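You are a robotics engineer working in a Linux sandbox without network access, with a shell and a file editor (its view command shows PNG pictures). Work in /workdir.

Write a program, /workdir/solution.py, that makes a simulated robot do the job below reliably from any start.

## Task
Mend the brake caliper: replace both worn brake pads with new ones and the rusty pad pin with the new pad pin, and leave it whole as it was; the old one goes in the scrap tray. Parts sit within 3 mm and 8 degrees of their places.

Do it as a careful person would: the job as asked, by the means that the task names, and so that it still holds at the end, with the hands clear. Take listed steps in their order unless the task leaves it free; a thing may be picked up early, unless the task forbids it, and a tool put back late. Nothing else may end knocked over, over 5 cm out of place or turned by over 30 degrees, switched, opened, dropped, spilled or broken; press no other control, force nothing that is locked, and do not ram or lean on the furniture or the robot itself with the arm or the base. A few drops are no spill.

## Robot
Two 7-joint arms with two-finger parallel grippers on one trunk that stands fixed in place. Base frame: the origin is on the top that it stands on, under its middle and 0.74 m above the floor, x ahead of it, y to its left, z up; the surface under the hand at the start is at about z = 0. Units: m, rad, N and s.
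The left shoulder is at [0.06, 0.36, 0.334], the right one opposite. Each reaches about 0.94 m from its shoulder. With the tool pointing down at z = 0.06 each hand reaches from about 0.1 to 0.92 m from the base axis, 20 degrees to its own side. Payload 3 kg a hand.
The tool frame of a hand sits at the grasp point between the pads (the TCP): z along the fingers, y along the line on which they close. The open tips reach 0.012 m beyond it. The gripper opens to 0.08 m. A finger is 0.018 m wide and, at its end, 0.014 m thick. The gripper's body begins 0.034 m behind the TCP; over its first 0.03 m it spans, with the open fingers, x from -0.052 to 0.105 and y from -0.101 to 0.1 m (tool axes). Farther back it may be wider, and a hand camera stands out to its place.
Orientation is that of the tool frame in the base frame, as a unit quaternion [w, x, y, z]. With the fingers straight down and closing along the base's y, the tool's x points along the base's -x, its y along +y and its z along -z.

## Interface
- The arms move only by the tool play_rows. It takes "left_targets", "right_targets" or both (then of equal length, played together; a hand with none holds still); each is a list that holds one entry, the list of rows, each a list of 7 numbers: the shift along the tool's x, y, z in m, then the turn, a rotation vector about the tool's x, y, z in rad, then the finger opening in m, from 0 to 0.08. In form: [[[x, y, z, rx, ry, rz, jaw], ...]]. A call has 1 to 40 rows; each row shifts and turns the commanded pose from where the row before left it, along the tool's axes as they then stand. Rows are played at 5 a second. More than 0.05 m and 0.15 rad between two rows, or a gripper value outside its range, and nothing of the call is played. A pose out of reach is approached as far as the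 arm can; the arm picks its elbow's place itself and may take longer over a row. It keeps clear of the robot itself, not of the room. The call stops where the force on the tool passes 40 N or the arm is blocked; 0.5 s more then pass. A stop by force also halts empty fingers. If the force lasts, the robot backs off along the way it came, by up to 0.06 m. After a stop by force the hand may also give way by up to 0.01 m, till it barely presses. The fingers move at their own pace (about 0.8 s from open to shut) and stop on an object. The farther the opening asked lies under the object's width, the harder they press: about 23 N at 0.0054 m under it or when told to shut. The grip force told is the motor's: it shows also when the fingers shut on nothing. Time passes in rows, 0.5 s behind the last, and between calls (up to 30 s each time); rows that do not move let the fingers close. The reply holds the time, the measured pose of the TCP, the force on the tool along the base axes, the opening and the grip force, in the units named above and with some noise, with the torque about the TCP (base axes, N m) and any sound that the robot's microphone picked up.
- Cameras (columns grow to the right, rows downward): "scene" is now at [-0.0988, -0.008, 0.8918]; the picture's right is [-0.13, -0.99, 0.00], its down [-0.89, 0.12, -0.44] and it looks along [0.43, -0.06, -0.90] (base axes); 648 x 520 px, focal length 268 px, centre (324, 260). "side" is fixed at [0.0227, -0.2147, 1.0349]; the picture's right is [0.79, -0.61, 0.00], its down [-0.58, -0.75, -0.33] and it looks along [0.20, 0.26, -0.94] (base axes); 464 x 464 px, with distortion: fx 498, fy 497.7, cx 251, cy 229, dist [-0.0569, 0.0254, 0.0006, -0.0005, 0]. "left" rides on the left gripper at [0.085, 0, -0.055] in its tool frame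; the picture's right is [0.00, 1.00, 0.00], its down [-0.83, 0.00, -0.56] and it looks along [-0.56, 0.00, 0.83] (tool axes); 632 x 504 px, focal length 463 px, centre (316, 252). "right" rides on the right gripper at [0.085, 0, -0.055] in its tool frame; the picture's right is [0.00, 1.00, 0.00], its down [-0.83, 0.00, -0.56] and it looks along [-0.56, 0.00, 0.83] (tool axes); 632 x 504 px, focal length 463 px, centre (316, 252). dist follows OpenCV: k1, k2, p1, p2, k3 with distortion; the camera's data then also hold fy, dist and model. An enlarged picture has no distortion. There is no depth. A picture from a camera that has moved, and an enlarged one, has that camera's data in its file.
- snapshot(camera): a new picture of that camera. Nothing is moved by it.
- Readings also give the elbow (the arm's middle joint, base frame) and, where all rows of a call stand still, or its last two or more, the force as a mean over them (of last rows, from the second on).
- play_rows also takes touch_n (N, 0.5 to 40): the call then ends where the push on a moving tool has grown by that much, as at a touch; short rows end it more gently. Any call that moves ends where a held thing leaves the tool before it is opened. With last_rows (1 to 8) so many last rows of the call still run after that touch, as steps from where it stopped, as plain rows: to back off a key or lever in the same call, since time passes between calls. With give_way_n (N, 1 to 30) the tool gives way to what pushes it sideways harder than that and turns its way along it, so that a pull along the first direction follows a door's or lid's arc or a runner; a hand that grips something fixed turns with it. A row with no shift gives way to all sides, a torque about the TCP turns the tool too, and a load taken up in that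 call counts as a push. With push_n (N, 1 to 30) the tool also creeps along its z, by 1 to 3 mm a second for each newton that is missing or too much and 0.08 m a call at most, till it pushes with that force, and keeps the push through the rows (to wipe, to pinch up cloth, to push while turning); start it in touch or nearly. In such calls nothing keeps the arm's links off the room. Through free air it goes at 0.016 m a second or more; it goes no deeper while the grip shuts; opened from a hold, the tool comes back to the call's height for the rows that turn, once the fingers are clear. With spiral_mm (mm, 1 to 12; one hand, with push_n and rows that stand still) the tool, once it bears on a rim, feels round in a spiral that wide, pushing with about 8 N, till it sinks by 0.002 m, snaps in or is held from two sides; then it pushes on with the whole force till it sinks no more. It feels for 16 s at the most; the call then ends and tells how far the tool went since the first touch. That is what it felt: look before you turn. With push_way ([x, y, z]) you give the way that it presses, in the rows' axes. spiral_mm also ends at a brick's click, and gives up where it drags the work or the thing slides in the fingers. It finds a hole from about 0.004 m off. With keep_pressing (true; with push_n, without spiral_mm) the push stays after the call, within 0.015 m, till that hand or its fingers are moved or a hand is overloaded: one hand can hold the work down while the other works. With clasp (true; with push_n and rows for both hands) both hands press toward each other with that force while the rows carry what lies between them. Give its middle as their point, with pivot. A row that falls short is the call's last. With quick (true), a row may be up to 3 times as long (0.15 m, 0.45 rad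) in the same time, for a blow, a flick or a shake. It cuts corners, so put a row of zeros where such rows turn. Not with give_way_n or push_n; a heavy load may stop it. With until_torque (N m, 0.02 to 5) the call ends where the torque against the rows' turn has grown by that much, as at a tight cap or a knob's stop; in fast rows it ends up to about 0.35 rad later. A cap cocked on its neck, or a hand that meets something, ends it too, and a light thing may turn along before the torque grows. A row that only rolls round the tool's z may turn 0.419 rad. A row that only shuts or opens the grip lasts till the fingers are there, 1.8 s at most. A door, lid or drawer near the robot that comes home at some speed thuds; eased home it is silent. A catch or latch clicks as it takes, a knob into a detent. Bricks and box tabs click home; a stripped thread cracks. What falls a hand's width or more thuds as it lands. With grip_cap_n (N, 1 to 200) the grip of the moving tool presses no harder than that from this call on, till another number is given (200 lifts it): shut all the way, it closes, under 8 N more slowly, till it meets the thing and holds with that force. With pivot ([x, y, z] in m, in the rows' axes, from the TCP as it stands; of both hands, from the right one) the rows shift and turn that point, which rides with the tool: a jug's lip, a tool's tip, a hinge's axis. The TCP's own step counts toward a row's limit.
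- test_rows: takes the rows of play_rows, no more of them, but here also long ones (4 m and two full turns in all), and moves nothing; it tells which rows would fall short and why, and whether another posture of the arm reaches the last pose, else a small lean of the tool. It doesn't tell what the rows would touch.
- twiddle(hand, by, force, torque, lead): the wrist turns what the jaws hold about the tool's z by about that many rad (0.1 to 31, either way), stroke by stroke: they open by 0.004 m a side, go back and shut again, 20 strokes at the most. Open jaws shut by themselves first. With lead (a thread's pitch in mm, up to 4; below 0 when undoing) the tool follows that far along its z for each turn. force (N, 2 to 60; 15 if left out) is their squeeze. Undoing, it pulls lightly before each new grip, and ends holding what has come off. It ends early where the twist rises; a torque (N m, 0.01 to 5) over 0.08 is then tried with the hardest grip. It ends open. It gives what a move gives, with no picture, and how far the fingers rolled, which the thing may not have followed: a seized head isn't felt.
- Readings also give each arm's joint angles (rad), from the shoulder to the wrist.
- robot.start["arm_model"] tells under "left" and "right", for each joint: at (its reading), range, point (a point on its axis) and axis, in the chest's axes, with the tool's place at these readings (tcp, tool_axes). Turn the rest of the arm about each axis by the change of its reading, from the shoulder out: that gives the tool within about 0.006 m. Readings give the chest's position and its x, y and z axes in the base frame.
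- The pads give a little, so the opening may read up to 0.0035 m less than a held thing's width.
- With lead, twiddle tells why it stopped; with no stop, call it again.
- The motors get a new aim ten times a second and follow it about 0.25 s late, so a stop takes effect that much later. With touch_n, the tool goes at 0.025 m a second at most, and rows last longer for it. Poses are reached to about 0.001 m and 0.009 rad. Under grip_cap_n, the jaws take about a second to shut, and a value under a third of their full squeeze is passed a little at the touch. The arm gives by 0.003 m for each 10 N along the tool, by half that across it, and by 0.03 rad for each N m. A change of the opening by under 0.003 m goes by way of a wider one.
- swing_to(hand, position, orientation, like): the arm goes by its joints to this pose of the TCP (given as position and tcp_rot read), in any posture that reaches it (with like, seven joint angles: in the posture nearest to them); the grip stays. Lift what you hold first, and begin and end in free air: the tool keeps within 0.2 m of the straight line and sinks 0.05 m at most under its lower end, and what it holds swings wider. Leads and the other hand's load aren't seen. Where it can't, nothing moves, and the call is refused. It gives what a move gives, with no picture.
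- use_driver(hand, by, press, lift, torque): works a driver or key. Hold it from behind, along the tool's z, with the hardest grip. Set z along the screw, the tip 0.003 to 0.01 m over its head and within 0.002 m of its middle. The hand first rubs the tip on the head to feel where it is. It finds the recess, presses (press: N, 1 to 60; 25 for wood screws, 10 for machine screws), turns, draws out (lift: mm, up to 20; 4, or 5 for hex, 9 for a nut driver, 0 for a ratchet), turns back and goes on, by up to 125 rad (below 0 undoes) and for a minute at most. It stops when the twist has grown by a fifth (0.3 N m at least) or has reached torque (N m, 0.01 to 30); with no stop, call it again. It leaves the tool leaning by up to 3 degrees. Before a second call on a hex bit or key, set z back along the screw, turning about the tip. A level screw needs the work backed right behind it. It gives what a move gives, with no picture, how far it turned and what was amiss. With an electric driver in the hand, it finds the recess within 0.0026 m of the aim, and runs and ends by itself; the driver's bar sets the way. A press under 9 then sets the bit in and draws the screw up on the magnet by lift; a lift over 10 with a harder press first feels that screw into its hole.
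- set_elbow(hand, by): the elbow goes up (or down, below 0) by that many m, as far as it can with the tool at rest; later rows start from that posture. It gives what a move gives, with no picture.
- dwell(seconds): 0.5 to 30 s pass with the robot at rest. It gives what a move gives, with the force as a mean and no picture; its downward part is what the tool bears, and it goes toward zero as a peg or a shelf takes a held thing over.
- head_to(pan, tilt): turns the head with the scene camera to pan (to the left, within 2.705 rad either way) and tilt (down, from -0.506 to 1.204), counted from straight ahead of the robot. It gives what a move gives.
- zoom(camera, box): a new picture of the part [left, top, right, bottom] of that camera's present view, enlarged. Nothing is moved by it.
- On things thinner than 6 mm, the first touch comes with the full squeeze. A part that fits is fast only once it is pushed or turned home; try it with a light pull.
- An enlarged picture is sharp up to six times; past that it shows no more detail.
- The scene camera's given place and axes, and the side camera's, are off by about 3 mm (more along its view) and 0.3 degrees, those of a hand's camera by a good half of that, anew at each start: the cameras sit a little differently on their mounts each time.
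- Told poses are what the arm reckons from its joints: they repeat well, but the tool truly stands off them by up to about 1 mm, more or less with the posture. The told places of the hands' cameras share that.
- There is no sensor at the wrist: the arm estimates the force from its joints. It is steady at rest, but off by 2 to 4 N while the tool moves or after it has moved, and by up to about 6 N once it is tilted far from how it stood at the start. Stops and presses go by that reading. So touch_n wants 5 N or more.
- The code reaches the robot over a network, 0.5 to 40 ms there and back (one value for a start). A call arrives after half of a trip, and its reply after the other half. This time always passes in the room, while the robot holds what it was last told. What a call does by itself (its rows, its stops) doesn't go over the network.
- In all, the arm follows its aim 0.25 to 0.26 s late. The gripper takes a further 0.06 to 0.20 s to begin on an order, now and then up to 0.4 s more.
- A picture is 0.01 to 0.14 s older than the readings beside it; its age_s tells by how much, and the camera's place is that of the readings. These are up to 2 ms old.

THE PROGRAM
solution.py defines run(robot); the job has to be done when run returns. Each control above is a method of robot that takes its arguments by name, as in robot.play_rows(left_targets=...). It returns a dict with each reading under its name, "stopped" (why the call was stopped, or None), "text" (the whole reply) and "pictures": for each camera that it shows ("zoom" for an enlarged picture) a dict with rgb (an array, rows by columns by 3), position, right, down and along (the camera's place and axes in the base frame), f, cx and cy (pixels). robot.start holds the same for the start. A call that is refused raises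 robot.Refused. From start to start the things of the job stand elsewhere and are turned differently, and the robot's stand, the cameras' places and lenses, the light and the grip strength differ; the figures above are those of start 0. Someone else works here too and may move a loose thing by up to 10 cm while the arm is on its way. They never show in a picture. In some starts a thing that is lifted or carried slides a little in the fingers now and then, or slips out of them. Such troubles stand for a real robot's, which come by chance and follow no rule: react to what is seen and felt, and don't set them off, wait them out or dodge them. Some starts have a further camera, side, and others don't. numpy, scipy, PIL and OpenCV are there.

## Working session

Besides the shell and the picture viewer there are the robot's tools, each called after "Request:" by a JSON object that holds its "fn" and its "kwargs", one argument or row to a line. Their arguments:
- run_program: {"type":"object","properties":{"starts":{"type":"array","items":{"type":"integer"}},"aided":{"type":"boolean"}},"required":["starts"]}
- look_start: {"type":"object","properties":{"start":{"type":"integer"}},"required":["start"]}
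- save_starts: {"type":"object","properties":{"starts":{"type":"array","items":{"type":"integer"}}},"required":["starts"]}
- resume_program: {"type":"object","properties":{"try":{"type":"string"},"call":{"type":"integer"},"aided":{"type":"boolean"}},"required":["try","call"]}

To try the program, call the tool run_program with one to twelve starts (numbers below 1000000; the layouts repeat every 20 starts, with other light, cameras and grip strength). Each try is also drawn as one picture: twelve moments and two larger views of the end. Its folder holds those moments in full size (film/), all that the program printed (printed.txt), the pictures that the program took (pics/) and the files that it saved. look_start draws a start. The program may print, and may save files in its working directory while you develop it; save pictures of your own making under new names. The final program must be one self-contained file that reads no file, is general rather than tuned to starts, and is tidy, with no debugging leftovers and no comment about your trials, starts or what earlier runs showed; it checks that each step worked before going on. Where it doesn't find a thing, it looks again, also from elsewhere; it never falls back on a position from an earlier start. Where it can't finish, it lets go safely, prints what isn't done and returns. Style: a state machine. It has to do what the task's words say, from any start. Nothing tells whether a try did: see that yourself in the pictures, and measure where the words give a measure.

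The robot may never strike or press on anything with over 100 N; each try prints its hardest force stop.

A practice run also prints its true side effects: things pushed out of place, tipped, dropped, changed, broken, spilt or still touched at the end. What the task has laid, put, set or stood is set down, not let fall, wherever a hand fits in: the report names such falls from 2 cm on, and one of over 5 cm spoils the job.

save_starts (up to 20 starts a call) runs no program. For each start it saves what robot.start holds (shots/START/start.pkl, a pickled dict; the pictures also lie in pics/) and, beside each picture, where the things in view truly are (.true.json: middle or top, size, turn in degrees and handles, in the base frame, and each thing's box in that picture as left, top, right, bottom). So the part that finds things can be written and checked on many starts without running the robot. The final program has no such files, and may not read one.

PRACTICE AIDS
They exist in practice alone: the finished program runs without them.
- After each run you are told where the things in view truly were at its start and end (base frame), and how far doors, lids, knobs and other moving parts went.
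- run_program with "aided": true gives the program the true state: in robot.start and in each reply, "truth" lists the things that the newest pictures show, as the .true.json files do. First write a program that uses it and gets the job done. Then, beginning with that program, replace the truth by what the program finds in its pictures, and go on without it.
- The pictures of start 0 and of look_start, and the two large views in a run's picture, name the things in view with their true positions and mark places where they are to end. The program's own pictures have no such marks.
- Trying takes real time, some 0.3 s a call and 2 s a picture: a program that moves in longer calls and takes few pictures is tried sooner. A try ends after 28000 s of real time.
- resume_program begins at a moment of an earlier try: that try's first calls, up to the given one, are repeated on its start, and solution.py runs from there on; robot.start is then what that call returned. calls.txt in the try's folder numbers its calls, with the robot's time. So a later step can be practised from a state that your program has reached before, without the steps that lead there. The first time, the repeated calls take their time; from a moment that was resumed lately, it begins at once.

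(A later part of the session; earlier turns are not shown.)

```bash
cd /workdir; cat src/10_geometry.py src/20_models.py
```

```text
"""Mend the brake caliper: scrap the rusty pin and both worn pads, then fit the new ones.

Things are found by laying their edge models over pictures of the hand cameras. The same models
tell which grip and which arm have room. The job itself is the state machine Job at the end.
Lengths are in mm and angles in degrees (joint angles in rad); a pose is a 4 x 4 matrix.
"""
import contextlib
import heapq
import itertools
from dataclasses import dataclass
from enum import Enum, auto

import cv2
import numpy as np
from numpy.linalg import inv, norm
from scipy.spatial.transform import Rotation


# ---------------------------------------------------------------------------------------- poses

def shift(x=0.0, y=0.0, z=0.0):
    pose = np.eye(4)
    pose[:3, 3] = x, y, z
    return pose


def turn(x=0.0, y=0.0, z=0.0):
    """The turn by the rotation vector (x, y, z)."""
    pose = np.eye(4)
    pose[:3, :3] = cv2.Rodrigues(np.radians([x, y, z]))[0]
    return pose


def about(point, rotation):
    """The turn, made about a point."""
    return shift(*point) @ rotation @ shift(*np.negative(point))


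def nudge(six):
    return shift(*six[:3]) @ turn(*six[3:])


def place(pose, points):
    """The points of a frame as they lie when it has this pose (or each of these poses)."""
    return np.asarray(points, float) @ np.swapaxes(pose[..., :3, :3], -1, -2) + pose[..., None, :3, 3]


def rolled_upright(pose):
    """The pose, rolled about its x until its z points up as far as it can."""
    return pose @ turn(x=np.degrees(np.arctan2(-pose[2, 1], pose[2, 2])))


def squared(held):
    """The pose of a pin in the tool frame, rolled until its z points back at the hand as far as it can."""
    return DOWN @ rolled_upright(DOWN @ held)


def heading(pose):
    return np.degrees(np.arctan2(pose[1, 0], pose[0, 0]))


def rotation_between(a, b):
    """The rotation vector, in a's axes, that turns a as b is turned."""
    return Rotation.from_matrix(a[:3, :3].T @ b[:3, :3]).as_rotvec(degrees=True)


def distance(a, b):
    return norm(a[:3, 3] - b[:3, 3])


def blend(a, b, share):
    return shift(*(b[:3, 3] - a[:3, 3]) * share) @ a @ turn(*rotation_between(a, b) * share)


def distinct(poses, apart, count):
    """The first few of the poses, without those that nearly repeat an earlier one."""
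    kept = []
    for pose in poses:
        if all(distance(pose, other) > apart or norm(rotation_between(pose, other)) > 20 for other in kept):
            kept.append(pose)
            if len(kept) == count:
                break
    return kept


def waypoints(start, poses, pace, most_turn):
    """Poses in small steps from a start on through the given ones."""
    stations = [start]
    for goal in poses:
        start = stations[-1]
        count = int(np.ceil(max(distance(start, goal) / pace, norm(rotation_between(start, goal)) / most_turn) - 0.001))
        stations += [blend(start, goal, (step + 1) / count) for step in range(count)]
    return stations


def tipped(a, b):
    """The rotation vector of the shortest turn from one direction to another."""
    return unit(np.cross(a, b)) * np.degrees(np.arccos(np.clip(unit(a) @ unit(b), -1, 1)))


def slant(tool):
    """How far the fingers of a tool pose point away from straight down."""
    return np.degrees(np.arccos(np.clip(-tool[..., 2, 2], -1, 1)))


def unit(vectors):
    return vectors / np.maximum(norm(vectors, axis=-1, keepdims=True), 1e-12)


def wrapped(angle):
    return (angle + 180) % 360 - 180


UP = np.array([0.0, 0.0, 1.0])
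DOWN = turn(x=180)


# --------------------------------------------------------------------------------------- shapes

class Solid:
    """A convex body through rings of corners. A hollow solid shows its edges but is no body;
    a rough one is a body, but its edges are not looked for."""

    def __init__(self, rings, rough=False, hollow=False):
        self.rough, self.hollow = rough, hollow
        self.rings = rings = np.array(rings, float)
        count = rings.shape[1]
        following = np.roll(rings, -1, axis=1)
        walls = unit(np.cross(following[1:] - rings[:-1], following[:-1] - rings[1:]))
        lids = np.repeat(unit(np.cross(rings, following).sum(1))[:, None], count, axis=1)
        normals = np.concatenate([lids[:1], walls, lids[-1:]])
        anchors = np.concatenate([rings[:1], rings])
        normals *= np.sign(((anchors - rings.mean((0, 1))) * normals).sum(-1, keepdims=True))
        planes = np.concatenate([normals, -(normals * anchors).sum(-1, keepdims=True)], axis=-1)
        self.planes = planes.reshape(-1, 4)[count - 1:1 - count]
        # An edge is its two ends and the normals of the two faces that meet there.
        around = np.stack([rings, following, normals[:-1], normals[1:]], 2)
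        along = np.stack([rings[:-1], rings[1:], normals[1:-1], np.roll(normals[1:-1], 1, 1)], 2)
        self.edges = np.concatenate([around, along]).reshape(-1, 4, 3)


def prism(outline, x0, x1, **kind):
    return Solid([[(x, y, z) for y, z in outline] for x in (x0, x1)], **kind)


def block(x0, x1, y0, y1, z0, z1, **kind):
    return prism([(y0, z0), (y1, z0), (y1, z1), (y0, z1)], x0, x1, **kind)


def circle(radius, count):
    angles = np.arange(count) * 2 * np.pi / count
    return radius * np.c_[np.cos(angles), np.sin(angles)]


def shaft(profile, z=0.0, count=24, **kind):
    """A round body along x; the profile lists (x, radius)."""
    return Solid([[(x, a, z + b) for a, b in circle(r, count)] for x, r in profile], **kind)


def column(foot, top, radius, taper=0.0):
    ends = ((*foot, radius), (*top, radius - taper))
    return Solid([[(x + a, y + b, z) for a, b in circle(r, 12)] for x, y, z, r in ends], rough=True)


def shell(half_x, half_y, radius, z0, z1):
    """A hollow box with round upright edges."""
    arcs = circle(radius, 32)[1::2]
    outline = arcs + np.sign(arcs) * ((half_x, half_y) - arcs.max(0))
    return Solid([[(x, y, z) for x, y in outline] for z in (z0, z1)], hollow=True)


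def mirrored(half):
    return list(half) + [(-a, b) for a, b in reversed(half)]


def points_along(edges, step):
    """Points about a step apart on the edges, and the number of the edge of each."""
    lengths = norm(edges[:, 1] - edges[:, 0], axis=1)
    ends = np.cumsum(lengths)
    stations = np.arange(step / 2, lengths.sum(), step)
    index = np.searchsorted(ends, stations)
    share = ((ends[index] - stations) / lengths[index])[:, None]
    return edges[index, 0] * share + edges[index, 1] * (1 - share), index


class Model:
    """The shape of a thing: a union of solids."""

    def __init__(self, *solids):
        self.bodies = [solid for solid in solids if not solid.hollow]
        self.planes = np.concatenate([body.planes for body in self.bodies])
        self.firsts = np.cumsum([0] + [len(body.planes) for body in self.bodies[:-1]])
        self.corners = np.concatenate([body.rings.reshape(-1, 3) for body in self.bodies])
        shown = [solid for solid in solids if not solid.rough] or solids
        self.edges = np.concatenate([solid.edges for solid in shown])
        self.owners = np.concatenate([
            np.full(len(solid.edges), -1 if solid.hollow else self.bodies.index(solid)) for solid in shown])
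        self.skin, _ = points_along(self.edges, 5)
        self.cores = [body.rings.mean((0, 1)) for body in self.bodies]
        self.middle = (self.edges[:, 0].min(0) + self.edges[:, 0].max(0)) / 2
        self.radius = norm(self.edges[:, 0] - self.middle, axis=1).max()

    def covers(self, points, eye, swell):
        """For each point and each body, swollen so much: is it in the way to the eye?"""
        height = points @ self.planes[:, :3].T + self.planes[:, 3] - swell
        climb = unit(eye - points) @ self.planes[:, :3].T
        crossing = -height / np.where(np.abs(climb) < 1e-9, 1e-9, climb)
        enters = np.maximum.reduceat(np.where(climb <= -1e-9, crossing, 0), self.firsts, axis=1)
        leaves = np.minimum.reduceat(np.where(climb > -1e-9, crossing, np.inf), self.firsts, axis=1)
        return (leaves > enters) & (enters < norm(eye - points, axis=1, keepdims=True))

    def outline(self, eye, step):
        """Points on the edges that show from the eye, and the edges' directions there."""
        sight = eye - self.edges[:, 0]
        facing = (sight[:, None] * self.edges[:, 2:]).sum(-1) > 0
        sharp = (self.edges[:, 2] * self.edges[:, 3]).sum(-1) < 0.85
        showing = (facing[:, 0] != facing[:, 1]) | (sharp & facing[:, 0])
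        points, index = points_along(self.edges[showing], step)
        edges, owners = self.edges[showing][index], self.owners[showing][index, None]
        covered = self.covers(points, eye, np.where(owners < 0, -0.05, 0.1))
        free = ~(covered & (owners != np.arange(len(self.bodies)))).any(1)
        return points[free], unit(edges[free, 1] - edges[free, 0])

    def gaps(self, points, limit):
        """About how far each point is from the shape, up to the limit; below zero inside."""
        gaps = np.full(len(points), float(limit))
        near = np.flatnonzero(within(points, self.corners, limit))
        for body in self.bodies:
            index = near[within(points[near], body.rings.reshape(-1, 3), limit)]
            heights = points[index] @ body.planes[:, :3].T + body.planes[:, 3]
            gaps[index] = np.minimum(gaps[index], heights.max(1))
        return gaps

    def resting(self, pose, level):
        """The pose, raised or lowered until the shape just touches that level."""
        return shift(z=level - place(pose, self.corners)[:, 2].min()) @ pose


def within(points, corners, margin):
    return ((points > corners.min(0) - margin) & (points < corners.max(0) + margin)).all(1)


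def skin(x0, x1, y0, y1, z0, z1, step):
    """Points all over the faces of a box."""
    low, high = np.array([x0, y0, z0]), np.array([x1, y1, z1])
    axes = [np.linspace(a, b, int(np.ceil((b - a) / step)) + 1) for a, b in zip(low, high)]
    points = np.array(list(itertools.product(*axes)))
    return points[((points == low) | (points == high)).any(1)]


# ------------------------------------------------------------------------ the things of the job

SIDES = (1, -1)

# A pad: the origin is in its hole, z runs up the tab, and the lining lies toward -x.
PAD_FOOT = 45.5
PAD_HINGE = (0.0, 0.0, 8.0)     # where the fingers hold the tab by its edges
TAB_WIDTH = 22.0
PAD_WIDTH = 60.0
PAD = Model(
    prism(mirrored([(7, 18), (11, 14), (11, -12)]), -2, 2),
    prism(mirrored([(22, -10.8), (30, -17.8), (30, -42.5), (27, -PAD_FOOT)]), -2, 2),
    *(block(-6.9, -2.15, s * 0.7, s * 25.9, -44.8, -19.1) for s in SIDES),
    prism(circle(3.5, 16) - (0, 0.5), -2, 2, hollow=True))

# A pin: the origin is under its head, which lies toward +x.
PIN_LENGTH = 47.3
HEAD_WIDTH = 12.0
PIN_SLOPE = 4.5                 # as it lies on level ground
PIN = Model(
    shaft([(0, 5.55), (1, 6.03), (15.2, 6.03), (16.15, 5.1)]),
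    shaft([(-PIN_LENGTH, 1.05), (3.5 - PIN_LENGTH, 2.55), (0, 2.55)]),
    shaft([(-5.9, 2.8), (-3.4, 2.8)]))

# The caliper: the origin is on the pin's axis over the disc, and the pin's head lies toward +x.
BORE_HEIGHT = 181.4
CALIPER = Model(
    *(solid for s in SIDES for solid in (
        prism(mirrored([(38.1, -11.6), (46, -19), (46, -38), (33.6, -52.3)]), s * 12.3, s * 29.7),
        prism(mirrored([(4, 7), (8, 3), (8, -13)]), s * 13.4, s * 22),
        block(-12.3, 12.3, s * 30.9, s * 43.8, -24, -12.1),
        shaft([(s * 28, 17), (s * 36, 17), (s * 39, 14)], z=-32))),
    shaft([(-2, 77.4), (2, 77.4)], z=-94.7, count=48, rough=True),
    shaft([(2, 14), (12, 10)], z=-94.7, count=8, rough=True),
    column((-21, 28, -12), (-21, 28, -2), 4.2),
    column((-21, 28, -2), (-21, 28, 7), 3),
    block(-29, -10, -18, 18, -174, -51, rough=True),
    block(-55, 55, -60, 60, -BORE_HEIGHT, 8 - BORE_HEIGHT, rough=True),
    *(column((44 * a, 49 * b, -174), (44 * a, 49 * b, -170), 5) for a in SIDES for b in SIDES))
PAD_SEATS = (shift(x=9.5), turn(z=180) @ shift(x=9.5))
PIN_SEAT = shift(x=22)

# The wooden holder of the new parts, the tray, the leaflet and the wire rack have their origins on the table.
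HOLDER = Model(
    block(-49.9, 49.9, -64.9, 64.9, 0, 11.6),
    *(block(x + s * 5, x + s * 9.9, -5, 55, 11, 23.8) for x in (-25, 25) for s in SIDES),
    *(block(x - 2, x + 2, -47, -29, 11, 24) for x in (-22, 8)),
    *(block(x - 2, x + 2, s * 3.3 - 38, s * 9 - 38, 24, 26.9) for x in (-22, 8) for s in SIDES),
    block(20, 24, -47, -29, 11, 20.4))
PAD_SLOTS = (shift(-22.5, 25, 12 + PAD_FOOT), shift(27.5, 25, 12 + PAD_FOOT))
PIN_CRADLE = shift(17.2, -38, 26.5)

TRAY_FLOOR, TRAY_RIM = 4.0, 30.0
TRAY = Model(
    block(-63, 63, -78, 78, 0, TRAY_FLOOR, rough=True),
    *(block(s * 66, s * 67.2, -78, 78, 0, TRAY_RIM - 1, rough=True) for s in SIDES),
    *(block(-63, 63, s * 81, s * 82.2, 0, TRAY_RIM - 1, rough=True) for s in SIDES),
    shell(70, 85, 11, 3, TRAY_RIM),
    shell(67.5, 82.5, 8.5, TRAY_RIM - 0.1, TRAY_RIM))

LEAFLET = Model(
    prism([(0, 2), (150, 262), (153, 260), (3, 0)], -210, 210),
    prism([(6, 0), (145, 240), (193, 0)], -190, 190, rough=True))

RACK_FOOT = Model(block(-204, 10, -12.5, 12.5, 0, 4))
RACK = Model(
    *RACK_FOOT.bodies,
    block(-6, 6, -6, 6, 4, 350),
    block(-8, 8, 7, 400, 0, 350, rough=True),
    block(-8, 8, -8, 400, 351, 410, rough=True),
    block(-135, 0, 50, 400, 310, 350, rough=True))

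# The robot's post, the feet of its arms and the far end of its work space, in the base frame.
TRUNK = Model(
    block(680, 900, -900, 900, 0, 900, rough=True),
    column((0, 0, 0), (0, 0, 95), 50),
    block(-105, 68, -29, 29, 85, 112, rough=True),
    column((0, 0, 110), (-120, 0, 850), 19),
    *(column((42, s * 360, 0), (60, s * 360, 140), 92, taper=32) for s in SIDES))

# A parked arm, with the origin under its shoulder.
PARKED_ARM = Model(
    prism(mirrored([(60, 520), (132, 380), (132, 290), (58, 140)]), -58, 58),
    column((0, 0, 334), (70, 0, 600), 66),
    block(0, 540, -120, 120, 560, 1050))

# A hand, in its tool frame.
FINGER_TIP, FINGER_HALF_WIDTH = 11.7, 8.75
FINGER_OUTLINE = mirrored([*circle(4.3, 16)[4::-1] + (FINGER_HALF_WIDTH - 4.3, FINGER_TIP - 4.3),
                           (FINGER_HALF_WIDTH, FINGER_TIP - 17.5)])
CAMERA_MOUNT = shift(85, 0, -55) @ turn(y=-34.25) @ turn(z=90)
HAND_SKIN = np.concatenate([
    skin(-22, 22, -102, 102, -108, -34, 11),
    skin(-32, 32, -45, 45, -108, -45, 13),
    skin(-52, -29, -17, 17, -86, -42, 12),
    skin(70, 108, -17, 17, -85, -46, 12),
    skin(30, 70, -6, 6, -100, -72, 14),
    skin(-45, 45, -45, 45, -165, -108, 18),
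    skin(-35, 35, -98, 98, -160, -112, 18)])
ARM_RADIUS = 55.0
HAND_BONES = [(0, 0, -195), (0, 0, -245)]


def fingers(gap):
    """The model of a hand's two fingers at an opening."""
    def layer(s, y0, y1):
        return Solid([[(x, s * (gap / 2 + y), z) for x, z in FINGER_OUTLINE] for y in (y0, y1)])

    def stem(s):
        outline = [(8.3, -6), (15, -6), (25, -23), (25, -35), (17, -35), (17, -22)]
        return prism([(s * (gap / 2 + y), z) for y, z in outline[:5]], -9.5, 9.5, rough=True)

    return Model(*(solid for s in SIDES for solid in (layer(s, 0.25, 9.8), layer(s, 9.95, 14.7), stem(s))))


def finger_skin(gap):
    """Points on the two fingers, the same number at any opening."""
    one = np.concatenate([
        skin(-FINGER_HALF_WIDTH, FINGER_HALF_WIDTH, 0, 14.7, FINGER_TIP - 17.5, FINGER_TIP, 5),
        [(x, y, z) for x in (-9.5, 0, 9.5) for y, z in ((18, -11), (21.5, -17), (25, -23), (25, -30))]])
    return np.concatenate([(one + (0, gap / 2, 0)) * (1, s, 1) for s in SIDES])


@dataclass(eq=False)
class Thing:
    name: str
    model: Model
    pose: np.ndarray = None     # where it was last seen

    @property
    def middle(self):
        return place(self.pose, [self.model.middle])[0]

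    def covers(self, points, eye):
        """Which of the points it hides from the eye."""
        back = inv(self.pose)
        return self.model.covers(place(back, points), place(back, [eye])[0], 0).any(1)

    def gaps(self, points, limit):
        return self.model.gaps(place(inv(self.pose), points), limit)


@dataclass(eq=False)
class Part(Thing):
    source: Thing = None        # what it sits in at first,
    berth: np.ndarray = None    # and its pose in that
    seats: tuple = ()           # the poses in the caliper where it may end; none for scrap
    setbacks: int = 0


@dataclass(eq=False)
class Grip:
    pose: np.ndarray            # of the tool, in the part's frame
    width: float
    cost: float
    proper: bool = False        # the part can be fitted from this grip
    square: "Grip" = None       # for a skewed grip: the one into which the fingers may turn the part


def pad_grips():
    """By the edges of the tab; for a pad that lies awkwardly also by other edges or by its faces."""
    for flip in (turn(), turn(z=180)):
        tabs = [(shift(z=3.8 + depth) @ turn(y=pitch) @ shift(-2, 0, -depth), (5.2 - depth) / 2)
                for pitch in range(-150, 151, 15) for depth in (5.2, 3.7, 2.5)]
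        # Only a corner of each finger gets at the tab of a pad that lies flat.
        tabs += [(shift(-side * depth, 0, 9) @ turn(y=side * pitch) @ shift(side * FINGER_HALF_WIDTH), 2.5 - depth / 4)
                 for side in SIDES for pitch in (45, 52, 60, 75, 90) for depth in (5.8, 1.5)]
        for tip, cost in tabs:
            pose = tip @ flip @ DOWN @ shift(z=-FINGER_TIP)
            hidden = place(inv(pose), [PAD.middle])[0, 0] < -12
            yield Grip(pose, TAB_WIDTH, cost + 2 * hidden, True)
        reach = flip @ DOWN @ shift(z=4 - FINGER_TIP)
        for angle in range(-180, 180, 15):
            for x in (0, -3):
                yield Grip(shift(x, 0, -30) @ turn(y=angle) @ reach, PAD_WIDTH, 4 - x / 2)
            for x, y, z, width in ((-2, 0, -13.7, 63.5), (-2, -21, -28.2, 34.7), (-2, 21, -28.2, 34.7),
                                   (-6, -15, -30.7, 23.3), (-6, 15, -30.7, 23.3)):
                yield Grip(shift(x, y, z) @ turn(x=90) @ turn(y=angle) @ reach @ shift(z=-0.8), width, 5)
            for y, z in ((-20, -30), (20, -30), (0, -36)):
                yield Grip(shift(-2.5, y, z) @ turn(x=angle) @ turn(z=90) @ reach, 9, 5)
            yield Grip(shift(z=12) @ turn(x=angle) @ turn(z=90) @ reach, 4, 4, abs(angle) <= 30)


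def pin_grips():
    """Across the head, with the shank before the camera; else turned round, across the shank or end to end."""
    spots = ((10, HEAD_WIDTH, 4.2, 0), (12, HEAD_WIDTH, 2.5, 2), (-12, 5, 3, 4), (-35, 5, 2, 5))
    for flip, roll in itertools.product((180, 0), range(-45, 46, 15)):
        for pitch, (x, width, depth, cost) in itertools.product(range(-90, 91, 15), spots):
            pose = shift(x) @ turn(x=roll) @ turn(y=pitch) @ turn(z=flip) @ DOWN @ shift(z=depth - FINGER_TIP)
            yield Grip(pose, width, cost + (flip == 0), x > 0 and flip == 180)
        for pitch in (0, PIN_SLOPE):
            pose = shift(-15.6) @ turn(y=pitch) @ turn(x=roll) @ turn(z=flip + 90) @ DOWN @ shift(z=4 - FINGER_TIP)
            yield Grip(pose, 63.4, 4)


def skewed(grip, part, angle):
    """The grip with the hand turned about the upright through its fingertips; None if the part does not fit in."""
    tip = place(grip.pose, [(0, 0, FINGER_TIP - 4)])[0]
    pose = about(tip, turn(*part.pose[2, :3] * angle)) @ grip.pose
    x, y, z = place(inv(pose), part.model.skin).T
    width = max(grip.width, 2 * np.abs(y[(np.abs(x) < 10) & (z < FINGER_TIP + 1)]).max(initial=0))
    return Grip(pose, width, grip.cost + 2 + abs(angle) / 10, square=grip) if width < 75 else None


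GRIPS = {PAD: list(pad_grips()), PIN: list(pin_grips())}
```

```bash
cd /workdir; cat src/30_vision.py src/40_arm.py
```

```text
# --------------------------------------------------------------------------------------- seeing

FEWEST_POINTS = 20      # of an outline in view, to judge it by


class Picture:
    """A picture of a hand camera, with that camera's pose and the things that ride in front of it."""

    def __init__(self, shot, pose, foreground=(), white=1.0):
        self.rgb, self.focal, self.pose, self.foreground, self.white = shot["rgb"], shot["f"], pose, foreground, white
        self.centre = np.array([shot["cx"], shot["cy"]]) - 0.5
        self.size = np.array(self.rgb.shape[1::-1])
        self.tones = cv2.GaussianBlur(16 * np.sqrt(self.rgb.astype(np.float32) + 8), (0, 0), 0.8)

    def pixels(self, points):
        seen = place(inv(self.pose), points)
        return seen[:, :2] / np.maximum(seen[:, 2:], 1.0) * self.focal + self.centre

    def shows(self, points, hiders=()):
        """Which points lie in the picture, with none of the hiders in front of them."""
        pixels = self.pixels(points)
        shown = ((pixels > 4) & (pixels < self.size - 5)).all(1)
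        for hider in (*self.foreground, *hiders):
            shown[shown] = ~hider.covers(points[shown], self.pose[:3, 3])
        return shown

    def scale(self, model, pose):
        """Pixels to the mm, at the distance of a shape in that pose."""
        return self.focal / norm(place(pose, [model.middle])[0] - self.pose[:3, 3])

    def trace(self, model, pose, hiders=()):
        """What shows of a shape's outline: its points, their pixels and directions, and its share of the whole."""
        points, directions = model.outline((inv(pose) @ self.pose)[:3, 3], model.radius / 30)
        shown = self.shows(place(pose, points), hiders)
        pixels, ahead = (self.pixels(place(pose, each[shown])) for each in (points, points + 0.1 * directions))
        return points[shown], pixels, unit(ahead - pixels), shown.sum() / max(len(shown), 1)

    def colours(self, points):
        """The mean colours around points that the picture shows, without the camera's colour cast."""
        return np.array([(self.rgb[row - 2:row + 3, column - 2:column + 3].mean((0, 1)) + 1) / self.white
                         for column, row in self.pixels(points).round().astype(int)])

    def edges_across(self, pixels, along, reach):
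        """The clearest edges within reach across lines: their offsets in pixels and their weights."""
        across = along[:, ::-1] * (1, -1)
        steps = np.arange(-reach - 2, reach + 3)

        def strip(aside):
            grid = pixels[:, None] + across[:, None] * steps[:, None] + along[:, None] * aside
            return cv2.remap(self.tones, grid.astype(np.float32), None, cv2.INTER_LINEAR,
                             borderMode=cv2.BORDER_REPLICATE)

        strips = [strip(aside) for aside in (-3, -1, 1, 3)]
        mean = sum(strips) / 4
        contrast = norm(mean[:, 2:] - mean[:, :-2], axis=2) / 2
        askew = norm(strips[3] + strips[2] - strips[1] - strips[0], axis=2)[:, 2:-2] / 8
        before, here, after = contrast[:, :-2], contrast[:, 1:-1], contrast[:, 2:]
        strength = np.where((here >= before) & (here > after), here - 1.5 * askew, 0)
        offsets = steps[2:-2] + np.clip(0.5 * (before - after) / np.minimum(before - 2 * here + after, -1e-6), -1, 1)
        best = np.argsort(-strength, axis=1)[:, :6]
        strength = np.maximum(np.take_along_axis(strength, best, 1) - 0.7, 0)
        return np.take_along_axis(offsets, best, 1), strength / (strength + 2)


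def edge_evidence(model, pose, picture, doubt, hiders):
    """For points on the model's outline: how they move across it with a nudge of the pose,
    and the offsets (mm) and weights of the picture's edges near them. Also the share that is in view."""
    points, pixels, along, in_view = picture.trace(model, pose, hiders)
    if len(points) < FEWEST_POINTS:
        return None, 0.0
    scale = picture.scale(model, pose)
    moved = np.stack([picture.pixels(place(pose @ nudge(six), points)) - pixels for six in 0.01 * np.eye(6)], 1)
    slopes = (moved * (along[:, None, ::-1] * (1, -1))).sum(-1) / (0.01 * scale)
    reach = np.percentile(norm(slopes * doubt, axis=1), 90) * 1.2 + 1
    offsets, weights = picture.edges_across(pixels, along, max(4, int(reach * scale)))
    return (slopes, offsets / scale, weights, np.full(len(points), max(0.25, 0.8 / scale))), in_view


def best_nudge(evidence, starts, stiffness, drift):
    """Pulls the outline onto the edges from each start; gives the best nudge and how well it fits."""
    slopes, offsets, weights, grain = evidence
    products = (slopes[:, :, None] * slopes[:, None, :]).reshape(-1, 36)
    nudges = starts
    for blur in (6, 4, 3, 2, 1.5, 1, 1, 1):
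        misses = (offsets - (nudges @ slopes.T)[..., None]).astype(np.float32)
        votes = weights / np.square(1 + np.square(misses / (1.5 * blur * grain[:, None]).astype(np.float32)))
        chosen = votes.argmax(-1)[..., None]
        votes, misses = (np.take_along_axis(values, chosen, -1)[..., 0] for values in (votes, misses))
        scores = votes.mean(1)
        pulls = votes * 2000 / len(slopes)
        matrices = (pulls @ products).reshape(-1, 6, 6) + np.diag(stiffness)
        forces = (pulls * misses) @ slopes - (nudges + drift) * stiffness
        nudges = nudges + np.linalg.solve(matrices, forces[..., None])[..., 0]
        nudges = nudges[np.argsort(-scores)[:max(4, 2 * len(nudges) // 3)]]
    return nudges[0], scores.max()


@dataclass
class Sighting:
    pose: np.ndarray
    match: float = 0.0          # how well the outline in view lies on edges
    in_view: float = 0.0        # the share of the outline that is in view
    extent: int = 0             # the number of its points in view

    @property
    def merit(self):
        """Of two sightings in the same picture, the one that explains more edges is the better."""
        return (self.weight - 0.25) * self.extent

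    @property
    def weight(self):
        return self.match * 1.15 * self.in_view / (self.in_view + 0.15)


def best_first(sightings):
    return sorted(sightings, key=lambda sighting: -sighting.merit)


def fit(model, pose, picture, doubt, hiders=()):
    """Lays the model over the picture, near a pose that may be off by the doubt (a nudge)."""
    doubt = np.array(doubt, float)
    chance = np.random.default_rng(0)
    drift = np.zeros(6)
    for share, count in ((1.0, 80), (0.25, 12), (0.05, 1)):
        evidence, in_view = edge_evidence(model, pose, picture, doubt * share, hiders)
        if not evidence:
            return Sighting(pose)
        starts = chance.uniform(-1, 1, (count, 6)) * doubt * share
        starts[0] = 0
        step, match = best_nudge(evidence, starts, 4 / doubt ** 2, drift)
        pose, drift = pose @ nudge(step), drift + step
    return Sighting(pose, match, in_view, len(evidence[0]))


def own_match(model, pose, picture, known):
    """How well a fitted outline lies on edges that no known thing explains, in the worse of its two directions."""
    (_, pixels, along, _), scale = picture.trace(model, pose, known), picture.scale(model, pose)
    if len(pixels) < FEWEST_POINTS:
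        return 0.0
    offsets, weights = picture.edges_across(pixels, along, 4)
    votes = (weights * (np.abs(offsets) < max(1.2, 0.4 * scale))).max(1)
    own = np.ones(len(pixels), bool)
    for thing in known:
        _, theirs, runs, _ = picture.trace(thing.model, thing.pose)
        apart = (pixels[:, None] - theirs) / scale
        near = (norm(apart, axis=2) < 4) & (np.abs((apart * runs[:, ::-1] * (1, -1)).sum(2)) < 1.8)
        own &= ~(near & (np.abs(along @ runs.T) > 0.97)).any(1)
    shares = np.square(along @ np.linalg.eigh(along.T @ along)[1])
    return min(votes[own] @ shares[own] / (shares[own].sum(0) + 0.1 * shares.sum(0) + 1))


class EdgeMap:
    """The edges of a picture, laid on a level square of the room and sorted by their direction."""
    DIRECTIONS = 12

    def __init__(self, picture, middle, radius, cell, known=()):
        self.eye, self.middle, self.radius, self.cell = picture.pose[:3, 3], np.array(middle, float), radius, cell
        self.count = int(2 * radius / cell)
        axis = np.arange(self.count) * cell - radius
        spots = np.stack(np.meshgrid(axis, axis, [0.0]), -1).reshape(-1, 3) + self.middle
        pixels = picture.pixels(spots).reshape(self.count, self.count, 2).astype(np.float32)
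        blur = 0.5 * cell * picture.focal / norm(self.eye - self.middle)
        tones = cv2.remap(cv2.GaussianBlur(picture.tones, (0, 0), blur), pixels, None, cv2.INTER_LINEAR,
                          borderMode=cv2.BORDER_REPLICATE)
        dx, dy = cv2.Sobel(tones, -1, 1, 0), cv2.Sobel(tones, -1, 0, 1)
        edges = cv2.Canny(dx.astype(np.int16), dy.astype(np.int16), 14, 28, L2gradient=True) > 0
        edges &= picture.shows(spots).reshape(edges.shape) & ~self.covered(known)
        angles = 0.5 * np.arctan2((2 * dx * dy).sum(-1), (dx * dx - dy * dy).sum(-1)) + np.pi / 2
        layers = []
        for angle in np.arange(self.DIRECTIONS) * np.pi / self.DIRECTIONS:
            alike = edges & (np.abs(np.sin(angles - angle)) < 0.3)
            layers.append(np.exp(-np.square(np.minimum(
                cv2.distanceTransform((~alike).astype(np.uint8), cv2.DIST_L2, 3), 20) / 2)))
        clutter = cv2.GaussianBlur(np.mean(layers, axis=0), (0, 0), 5)
        self.layers = np.array(layers) - 0.7 * clutter

    def covered(self, things):
        """The cells in and next to those bodies of the things that rise over the map."""
        mask = np.zeros((self.count, self.count), np.uint8)
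        for thing in things:
            for body in thing.model.bodies:
                corners = place(thing.pose, body.rings.reshape(-1, 3)) - self.eye
                if self.middle[2] < self.eye[2] + corners[:, 2].max() < self.eye[2] - 50:
                    spots = corners * (self.middle[2] - self.eye[2]) / corners[:, 2:] + self.eye - self.middle
                    cells = np.round((spots[:, :2] + self.radius) / self.cell).astype(np.int32)
                    cv2.fillConvexPoly(mask, cv2.convexHull(cells), 1)
        return cv2.dilate(mask, np.ones((5, 5))) > 0

    def scores(self, model, pose, offsets):
        """How well the outline lies on edges, with the pose shifted by each pair of offsets in y and x."""
        points, directions = model.outline(place(inv(pose), [self.eye])[0], model.radius / 6)
        points, directions = place(pose, points) - self.eye, directions @ pose[:3, :3].T
        runs = directions[:, :2] - points[:, :2] * directions[:, 2:] / points[:, 2:]
        layer = np.round(np.arctan2(runs[:, 1], runs[:, 0]) * self.DIRECTIONS / np.pi).astype(int) % self.DIRECTIONS
        stretch = (self.middle[2] - self.eye[2]) / points[:, 2, None, None]
        spots = (points[:, :2, None] + offsets) * stretch + (self.eye - self.middle)[:2, None]
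        cells = np.clip(np.round((spots + self.radius) / self.cell).astype(int), 0, self.count - 1)
        rows = (layer[:, None] * self.count + cells[:, 1]) * self.count
        return self.layers.take(rows[:, :, None] + cells[:, 0, None, :]).sum(0) / (len(points) + 8)

    def likely_poses(self, model, attitudes, count):
        """The poses that fit best anywhere on the map, of attitudes that stand at the origin."""
        offsets = np.arange(model.radius / 2 - self.radius, self.radius - model.radius / 2, 2 * self.cell)
        found = []
        for attitude in attitudes:
            pose = shift(*(self.middle - place(attitude, [model.middle])[0])[:2]) @ attitude
            scores = self.scores(model, pose, offsets)
            rows, columns = np.nonzero((scores == cv2.dilate(scores, np.ones((7, 7)))) & (scores > 0.15))
            found += [(scores[r, c], offsets[c], offsets[r], pose) for r, c in zip(rows, columns)]
        found.sort(key=lambda entry: -entry[0])
        return distinct((shift(x, y) @ pose for _, x, y, pose in found), 6 * self.cell, count)




# --------------------------------------------------------------------------------------- moving

class Trouble(Exception):
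    """A step did not go as planned."""


class Slipped(Trouble):
    """The part has left the fingers."""


class Blocked(Trouble):
    """The arm or the part has run into something."""


class OutOfReach(Trouble):
    """A move ended at the limit of the arm."""


class NoRoom(Trouble):
    """No arm has the room or the reach for a step."""


TRAVEL_HEIGHT = 300.0
FAST, STEADY, GENTLE, SLOW, CREEPING = 45.0, 20.0, 5.0, 2.5, 1.0    # mm in a row
ROW_TURN = 8.0
ROWS_IN_A_CALL = 40
FULL_GRIP = 200.0       # N
READY_ANGLES = np.array([0.0, -0.3, 0.0, 1.45, 0.0, 1.99, 0.0])
PARKED_ANGLES = np.array([-1.92, 0.25, 0.0, 0.55, 0.0, 2.34, 0.0])
NO_STEP = (0.0, 0.0, 0.0)


def backed(tool, length=np.inf, sidestep=NO_STEP):
    """The tool pose, taken back by a length: first along the sidestep, then up to the travel height."""
    aside = min(length, norm(sidestep))
    tool = shift(*unit(sidestep) * aside) @ tool
    return shift(z=np.clip(TRAVEL_HEIGHT - tool[2, 3], 0, length - aside)) @ tool


class Linkage:
    """The joints and links of an arm, to foresee how it will stand."""

    def __init__(self, model, chest, outward):
        self.zero, self.limits, self.outward = np.array(model["at"]), np.transpose(model["range"]), outward
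        self.points, self.axes = 1000 * np.add(model["point"], chest), unit(np.array(model["axis"]))
        self.tool = shift(*1000 * np.add(model["tcp"], chest))
        self.tool[:3, :3] = np.transpose(model["tool_axes"])
        self.twists = np.zeros((7, 4, 4))
        self.twists[:, :3, :3] = np.cross(np.eye(3), self.axes[:, None])
        self.twists[:, :3, 3] = np.cross(self.points, self.axes)

    def stance(self, angles):
        """At these joint angles: the pose of the tool, and the points and axes of the joints."""
        change = (angles - self.zero)[:, None, None]
        joints = np.eye(4) + np.sin(change) * self.twists + (1 - np.cos(change)) * self.twists @ self.twists
        links = np.array(list(itertools.accumulate(joints, np.matmul)))
        axes = (links[:, :3, :3] @ self.axes[..., None])[..., 0]
        return links[-1] @ self.tool, place(links, self.points[:, None])[:, 0], axes

    def step(self, angles, goal):
        """The nearest joint angles that bring the tool to a goal close by; None if there are none."""
        free = np.ones(7)
        for _ in range(6):
            tool, points, axes = self.stance(angles)
            miss = np.append(goal[:3, 3] - tool[:3, 3], 300 * cv2.Rodrigues(goal[:3, :3] @ tool[:3, :3].T)[0])
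            if norm(miss) < 2:
                return angles
            slopes = np.hstack([np.cross(axes, tool[:3, 3] - points), 300 * axes]).T * free
            wanted = angles + slopes.T @ np.linalg.solve(slopes @ slopes.T + 100 * np.eye(6), miss)
            angles = np.clip(wanted, *self.limits)
            free *= angles == wanted
        return None

    def follow(self, angles, poses):
        """The joint angles, step by step, on the way through the poses; None if one is out of reach."""
        history = []
        for station in waypoints(poses[0], poses[1:], 60, 20):
            angles = self.step(angles, station)
            if angles is None:
                return None
            history.append(angles)
        return np.array(history)

    def bones(self, angles):
        """The middles of balls, as thick as the arm, that cover it from the upper arm to the hand."""
        tool, points, axes = self.stance(angles)
        elbow, wrist = points[3], points[4]
        back = unit(axes[4] * (axes[4] @ (elbow - wrist)))
        inward = unit(np.cross(tool[:3, 2], tool[:3, 3] - wrist)) * self.outward
        forearm = ((0, 0), (0, 80), (60, 65), (120, 60), (180, 45), (230, 0), (300, 0))
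        return [points[2], elbow + 60 * axes[3], elbow - 60 * axes[3],
                *(wrist + a * back + b * inward for a, b in forearm), *place(tool, HAND_BONES)]


class Arm:
    """One arm, its hand and its camera."""
    UPPER_ARM, FOREARM, WRIST_OFFSET, HAND_LENGTH = 327.0, 393.0, 88.0, 210.0

    def __init__(self, robot, side):
        self.robot, self.side, self.readings = robot, side, robot.start
        self.outward = 1 if side == "left" else -1
        self.shoulder = np.array([60.0, 360.0 * self.outward, 334.0])
        self.linkage = Linkage(robot.start["arm_model"][side], robot.start["chest position"], self.outward)
        self.ready = self.linkage.stance(READY_ANGLES)[0]
        self.neighbour = Thing("the other arm", PARKED_ARM, shift(*self.shoulder[:2] * (1, -1))
                               @ turn(z=np.degrees(PARKED_ANGLES[0]) * self.outward))
        self.parked = False
        self.mount, self.white = CAMERA_MOUNT, 1.0
        self.aim = self.tool        # rows are counted from the pose that was last asked for
        self.exit = None            # where it has to pass before it may rise
        self.opening = min(self.gap, 80.0)
        self.load = None            # the part in the fingers, with its pose in the tool frame

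    @property
    def tool(self):
        pose = shift(*np.multiply(self.readings[self.side + "_position"], 1000))
        pose[:3, :3] = Rotation.from_quat(np.roll(self.readings[self.side + "_tcp_rot"], -1)).as_matrix()
        return pose

    @property
    def gap(self):
        return 1000 * self.readings[self.side + "_finger_gap"]

    @property
    def angles(self):
        return np.array(self.readings[self.side + "_joint angles"])

    def posture(self, tool):
        """For a tool pose, with the elbow up: the way from shoulder to wrist, and the last joint's angle."""
        along = tool[:3, 2]
        elbow = self.shoulder
        for _ in range(3):
            toward = elbow - tool[:3, 3]
            aside = unit(toward - (toward @ along) * along)
            wrist = tool[:3, 3] - self.HAND_LENGTH * along + self.WRIST_OFFSET * aside
            span, line = norm(wrist - self.shoulder), unit(wrist - self.shoulder)
            ahead = (span ** 2 + self.UPPER_ARM ** 2 - self.FOREARM ** 2) / (2 * span)
            rise = np.sqrt(max(self.UPPER_ARM ** 2 - ahead ** 2, 0))
            elbow = self.shoulder + ahead * line + rise * unit(UP - line[2] * line)
        roll = np.degrees(np.arctan2(aside @ tool[:3, 1], aside @ tool[:3, 0])) + 45 * self.outward
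        return wrist - self.shoulder, wrapped(roll)

    def route(self, start, goal, height):
        """Poses that lead up to at least that height, round the shoulder and on to the goal."""
        first, last = (np.log(complex(*(pose[:2, 3] - self.shoulder[:2]))) for pose in (start, goal))
        spin = np.degrees((last - first).imag) + self.posture(goal)[1] - self.posture(start)[1]
        poses = []
        for share, level in zip(np.linspace(0, 1, 7), np.linspace(start[2, 3], goal[2, 3], 7)):
            spot = np.exp(first + (last - first) * share)
            poses.append(turn(z=spin * share) @ blend(start, turn(z=-spin) @ goal, share))
            ceiling = np.interp(abs(spot), (580, 760), (560, TRAVEL_HEIGHT))
            poses[-1][:3, 3] = *self.shoulder[:2] + (spot.real, spot.imag), max(level, min(height, ceiling))
        return poses + [goal]

    def rows(self, stations):
        return [[*((inv(a) @ b)[:3, 3] / 1000).tolist(), *np.radians(rotation_between(a, b)).tolist(),
                 self.opening / 1000] for a, b in zip(stations, stations[1:] or stations)]

    def reaches(self, poses):
        for coarseness in (1, 1.5, 2, 3, 8):
            rows = self.rows(waypoints(self.aim, poses, 50 * coarseness, 20 * coarseness))
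            if len(rows) <= ROWS_IN_A_CALL:
                break
        try:
            reply = self.robot.test_rows(**{self.side + "_targets": [rows]})
        except self.robot.Refused:
            return False
        return "fall short" not in reply["text"]

    def play(self, stations, **options):
        """Plays the rows from station to station. Tells why they were stopped, if they were."""
        rows = self.rows(stations)
        for first in range(0, len(rows), ROWS_IN_A_CALL):
            self.readings = self.robot.play_rows(
                **{self.side + "_targets": [rows[first:first + ROWS_IN_A_CALL]]}, **options)
            stopped, self.aim = self.readings["stopped"] or "", self.tool
            if self.load and (self.gap < 1 or "left the tool" in stopped):
                self.load = None
                raise Slipped("it slipped out of the fingers")
            if stopped:
                return stopped
            if "out of reach" in self.readings["text"]:
                raise OutOfReach(f"the {self.side} arm came to its limit")
        self.aim = stations[-1]
        return ""

    def move(self, *poses, pace=STEADY, **options):
        """Goes through the poses, and back if it is blocked. Tells whether a touch that was asked for ended it."""
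        stations = waypoints(self.aim, poses, pace, ROW_TURN)
        stopped = self.play(stations, **options)
        reached = np.argmin([distance(station, self.aim) + norm(rotation_between(station, self.aim))
                             for station in stations])
        if "left the tool" in stopped:
            return self.move(*stations[reached:], pace=pace, **options)
        if stopped and "as much as was asked" not in stopped:
            self.play(waypoints(self.aim, stations[:reached][::-1], pace, ROW_TURN))
            raise Blocked(f"the {self.side} arm was stopped: {stopped}")
        return bool(stopped)

    def feel(self, *poses, pace=SLOW, force=12.0):
        """Goes slowly, and only until something is touched. Tells whether that happened."""
        return self.move(*poses, pace=pace, touch_n=force)

    def ease_down(self, pose):
        """Feels its way down to a pose, slowest at the end. Tells whether something was touched."""
        return self.feel(shift(z=4) @ pose) or self.feel(pose, pace=CREEPING)

    def withdraw(self):
        """Rises to the travel height; where the arm comes to a limit, by small steps aside."""
        if self.exit is not None and self.exit[2, 3] > self.aim[2, 3] + 1:
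            self.move(self.exit, pace=GENTLE)
        self.exit = None
        for _ in range(6):
            try:
                if self.aim[2, 3] < TRAVEL_HEIGHT - 5:
                    self.move(backed(self.aim))
                return
            except OutOfReach:
                span, _ = self.posture(self.aim)
                self.feel(shift(*unit(span * (1, 1, 0)) * np.copysign(15, 450 - norm(span))) @ self.aim)
        raise Trouble(f"the {self.side} hand cannot rise")

    def swing(self, angles):
        """Goes up to the ready pose, and from there by the joints to these angles."""
        if not self.parked:
            self.withdraw()
            with contextlib.suppress(OutOfReach):
                self.move(*self.route(self.aim, self.ready, 480), pace=FAST)
        pose = self.linkage.stance(angles)[0]
        self.readings = self.robot.swing_to(
            hand=self.side, like=angles.tolist(), position=(pose[:3, 3] / 1000).tolist(),
            orientation=np.roll(Rotation.from_matrix(pose[:3, :3]).as_quat(), 1).tolist())
        self.aim, self.parked = self.tool, angles is PARKED_ANGLES

    def park(self):
        if not self.parked:
            self.swing(PARKED_ANGLES)

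    def outsets(self):
        """Where a move may begin, as tool pose, joint angles and cost: here or, if empty, in the ready posture."""
        here, ready = (self.aim, self.angles, 0.0), (self.ready, READY_ANGLES, 1.0)
        return [ready] if self.parked else [here] if self.load else [here, ready]

    def open(self, opening):
        self.opening, self.load = opening, None
        self.move(grip_cap_n=FULL_GRIP)

    def squeeze(self, force=FULL_GRIP):
        self.opening = 0.0
        self.move(grip_cap_n=force)

    def settle(self):
        """Comes to rest in free air, and counts further rows from where the tool then is."""
        self.move()
        self.aim = self.tool

    def picture(self, middle=None, radius=None, past_load=True):
        """A picture of the whole view, or an enlarged one of a ball in it."""
        pose = self.tool @ self.mount
        foreground = [Thing("the fingers", fingers(self.gap), self.tool)]
        if self.load and past_load:
            foreground.append(Thing(self.load.name, self.load.model, self.tool @ self.load.pose))
        lens = self.robot.start["pictures"][self.side]
        size = np.array(lens["rgb"].shape[1::-1])
        if middle is not None:
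            seen = place(inv(pose), [middle])[0]
            scale = lens["f"] / max(seen[2], 1.0)
            half = size * max(radius * scale / size.min(), 0.1)
            if half[0] < size[0] / 2:
                centre = np.clip(seen[:2] * scale + (lens["cx"], lens["cy"]), half, size - half)
                box = np.round([*centre - half, *centre + half]).tolist()
                shot = self.robot.zoom(camera=self.side, box=box)["pictures"]["zoom"]
                return Picture(shot, pose, foreground, self.white)
        return Picture(self.robot.snapshot(camera=self.side)["pictures"][self.side], pose, foreground, self.white)

    def calibrate(self):
        """Finds from the sight of the fingers where the camera sits on the hand, and how it shows white."""
        for opening in (60.0, 75.0, 40.0):
            self.open(opening)
            self.settle()
            picture = self.picture()
            picture.foreground = ()
            sighting = fit(fingers(self.gap), self.tool, picture, (7, 5, 7, 0.1, 0.1, 0.1))
            if sighting.match > 0.35:
                self.mount = inv(sighting.pose) @ self.tool @ self.mount
                shells = [(FINGER_HALF_WIDTH, s * (self.gap / 2 + 12.3), z) for s in SIDES for z in (-2, 2, 5)]
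                self.white = self.white * np.median(picture.colours(place(sighting.pose, shells)), axis=0)
                return
        raise Trouble(f"the {self.side} camera does not show its fingers")
```

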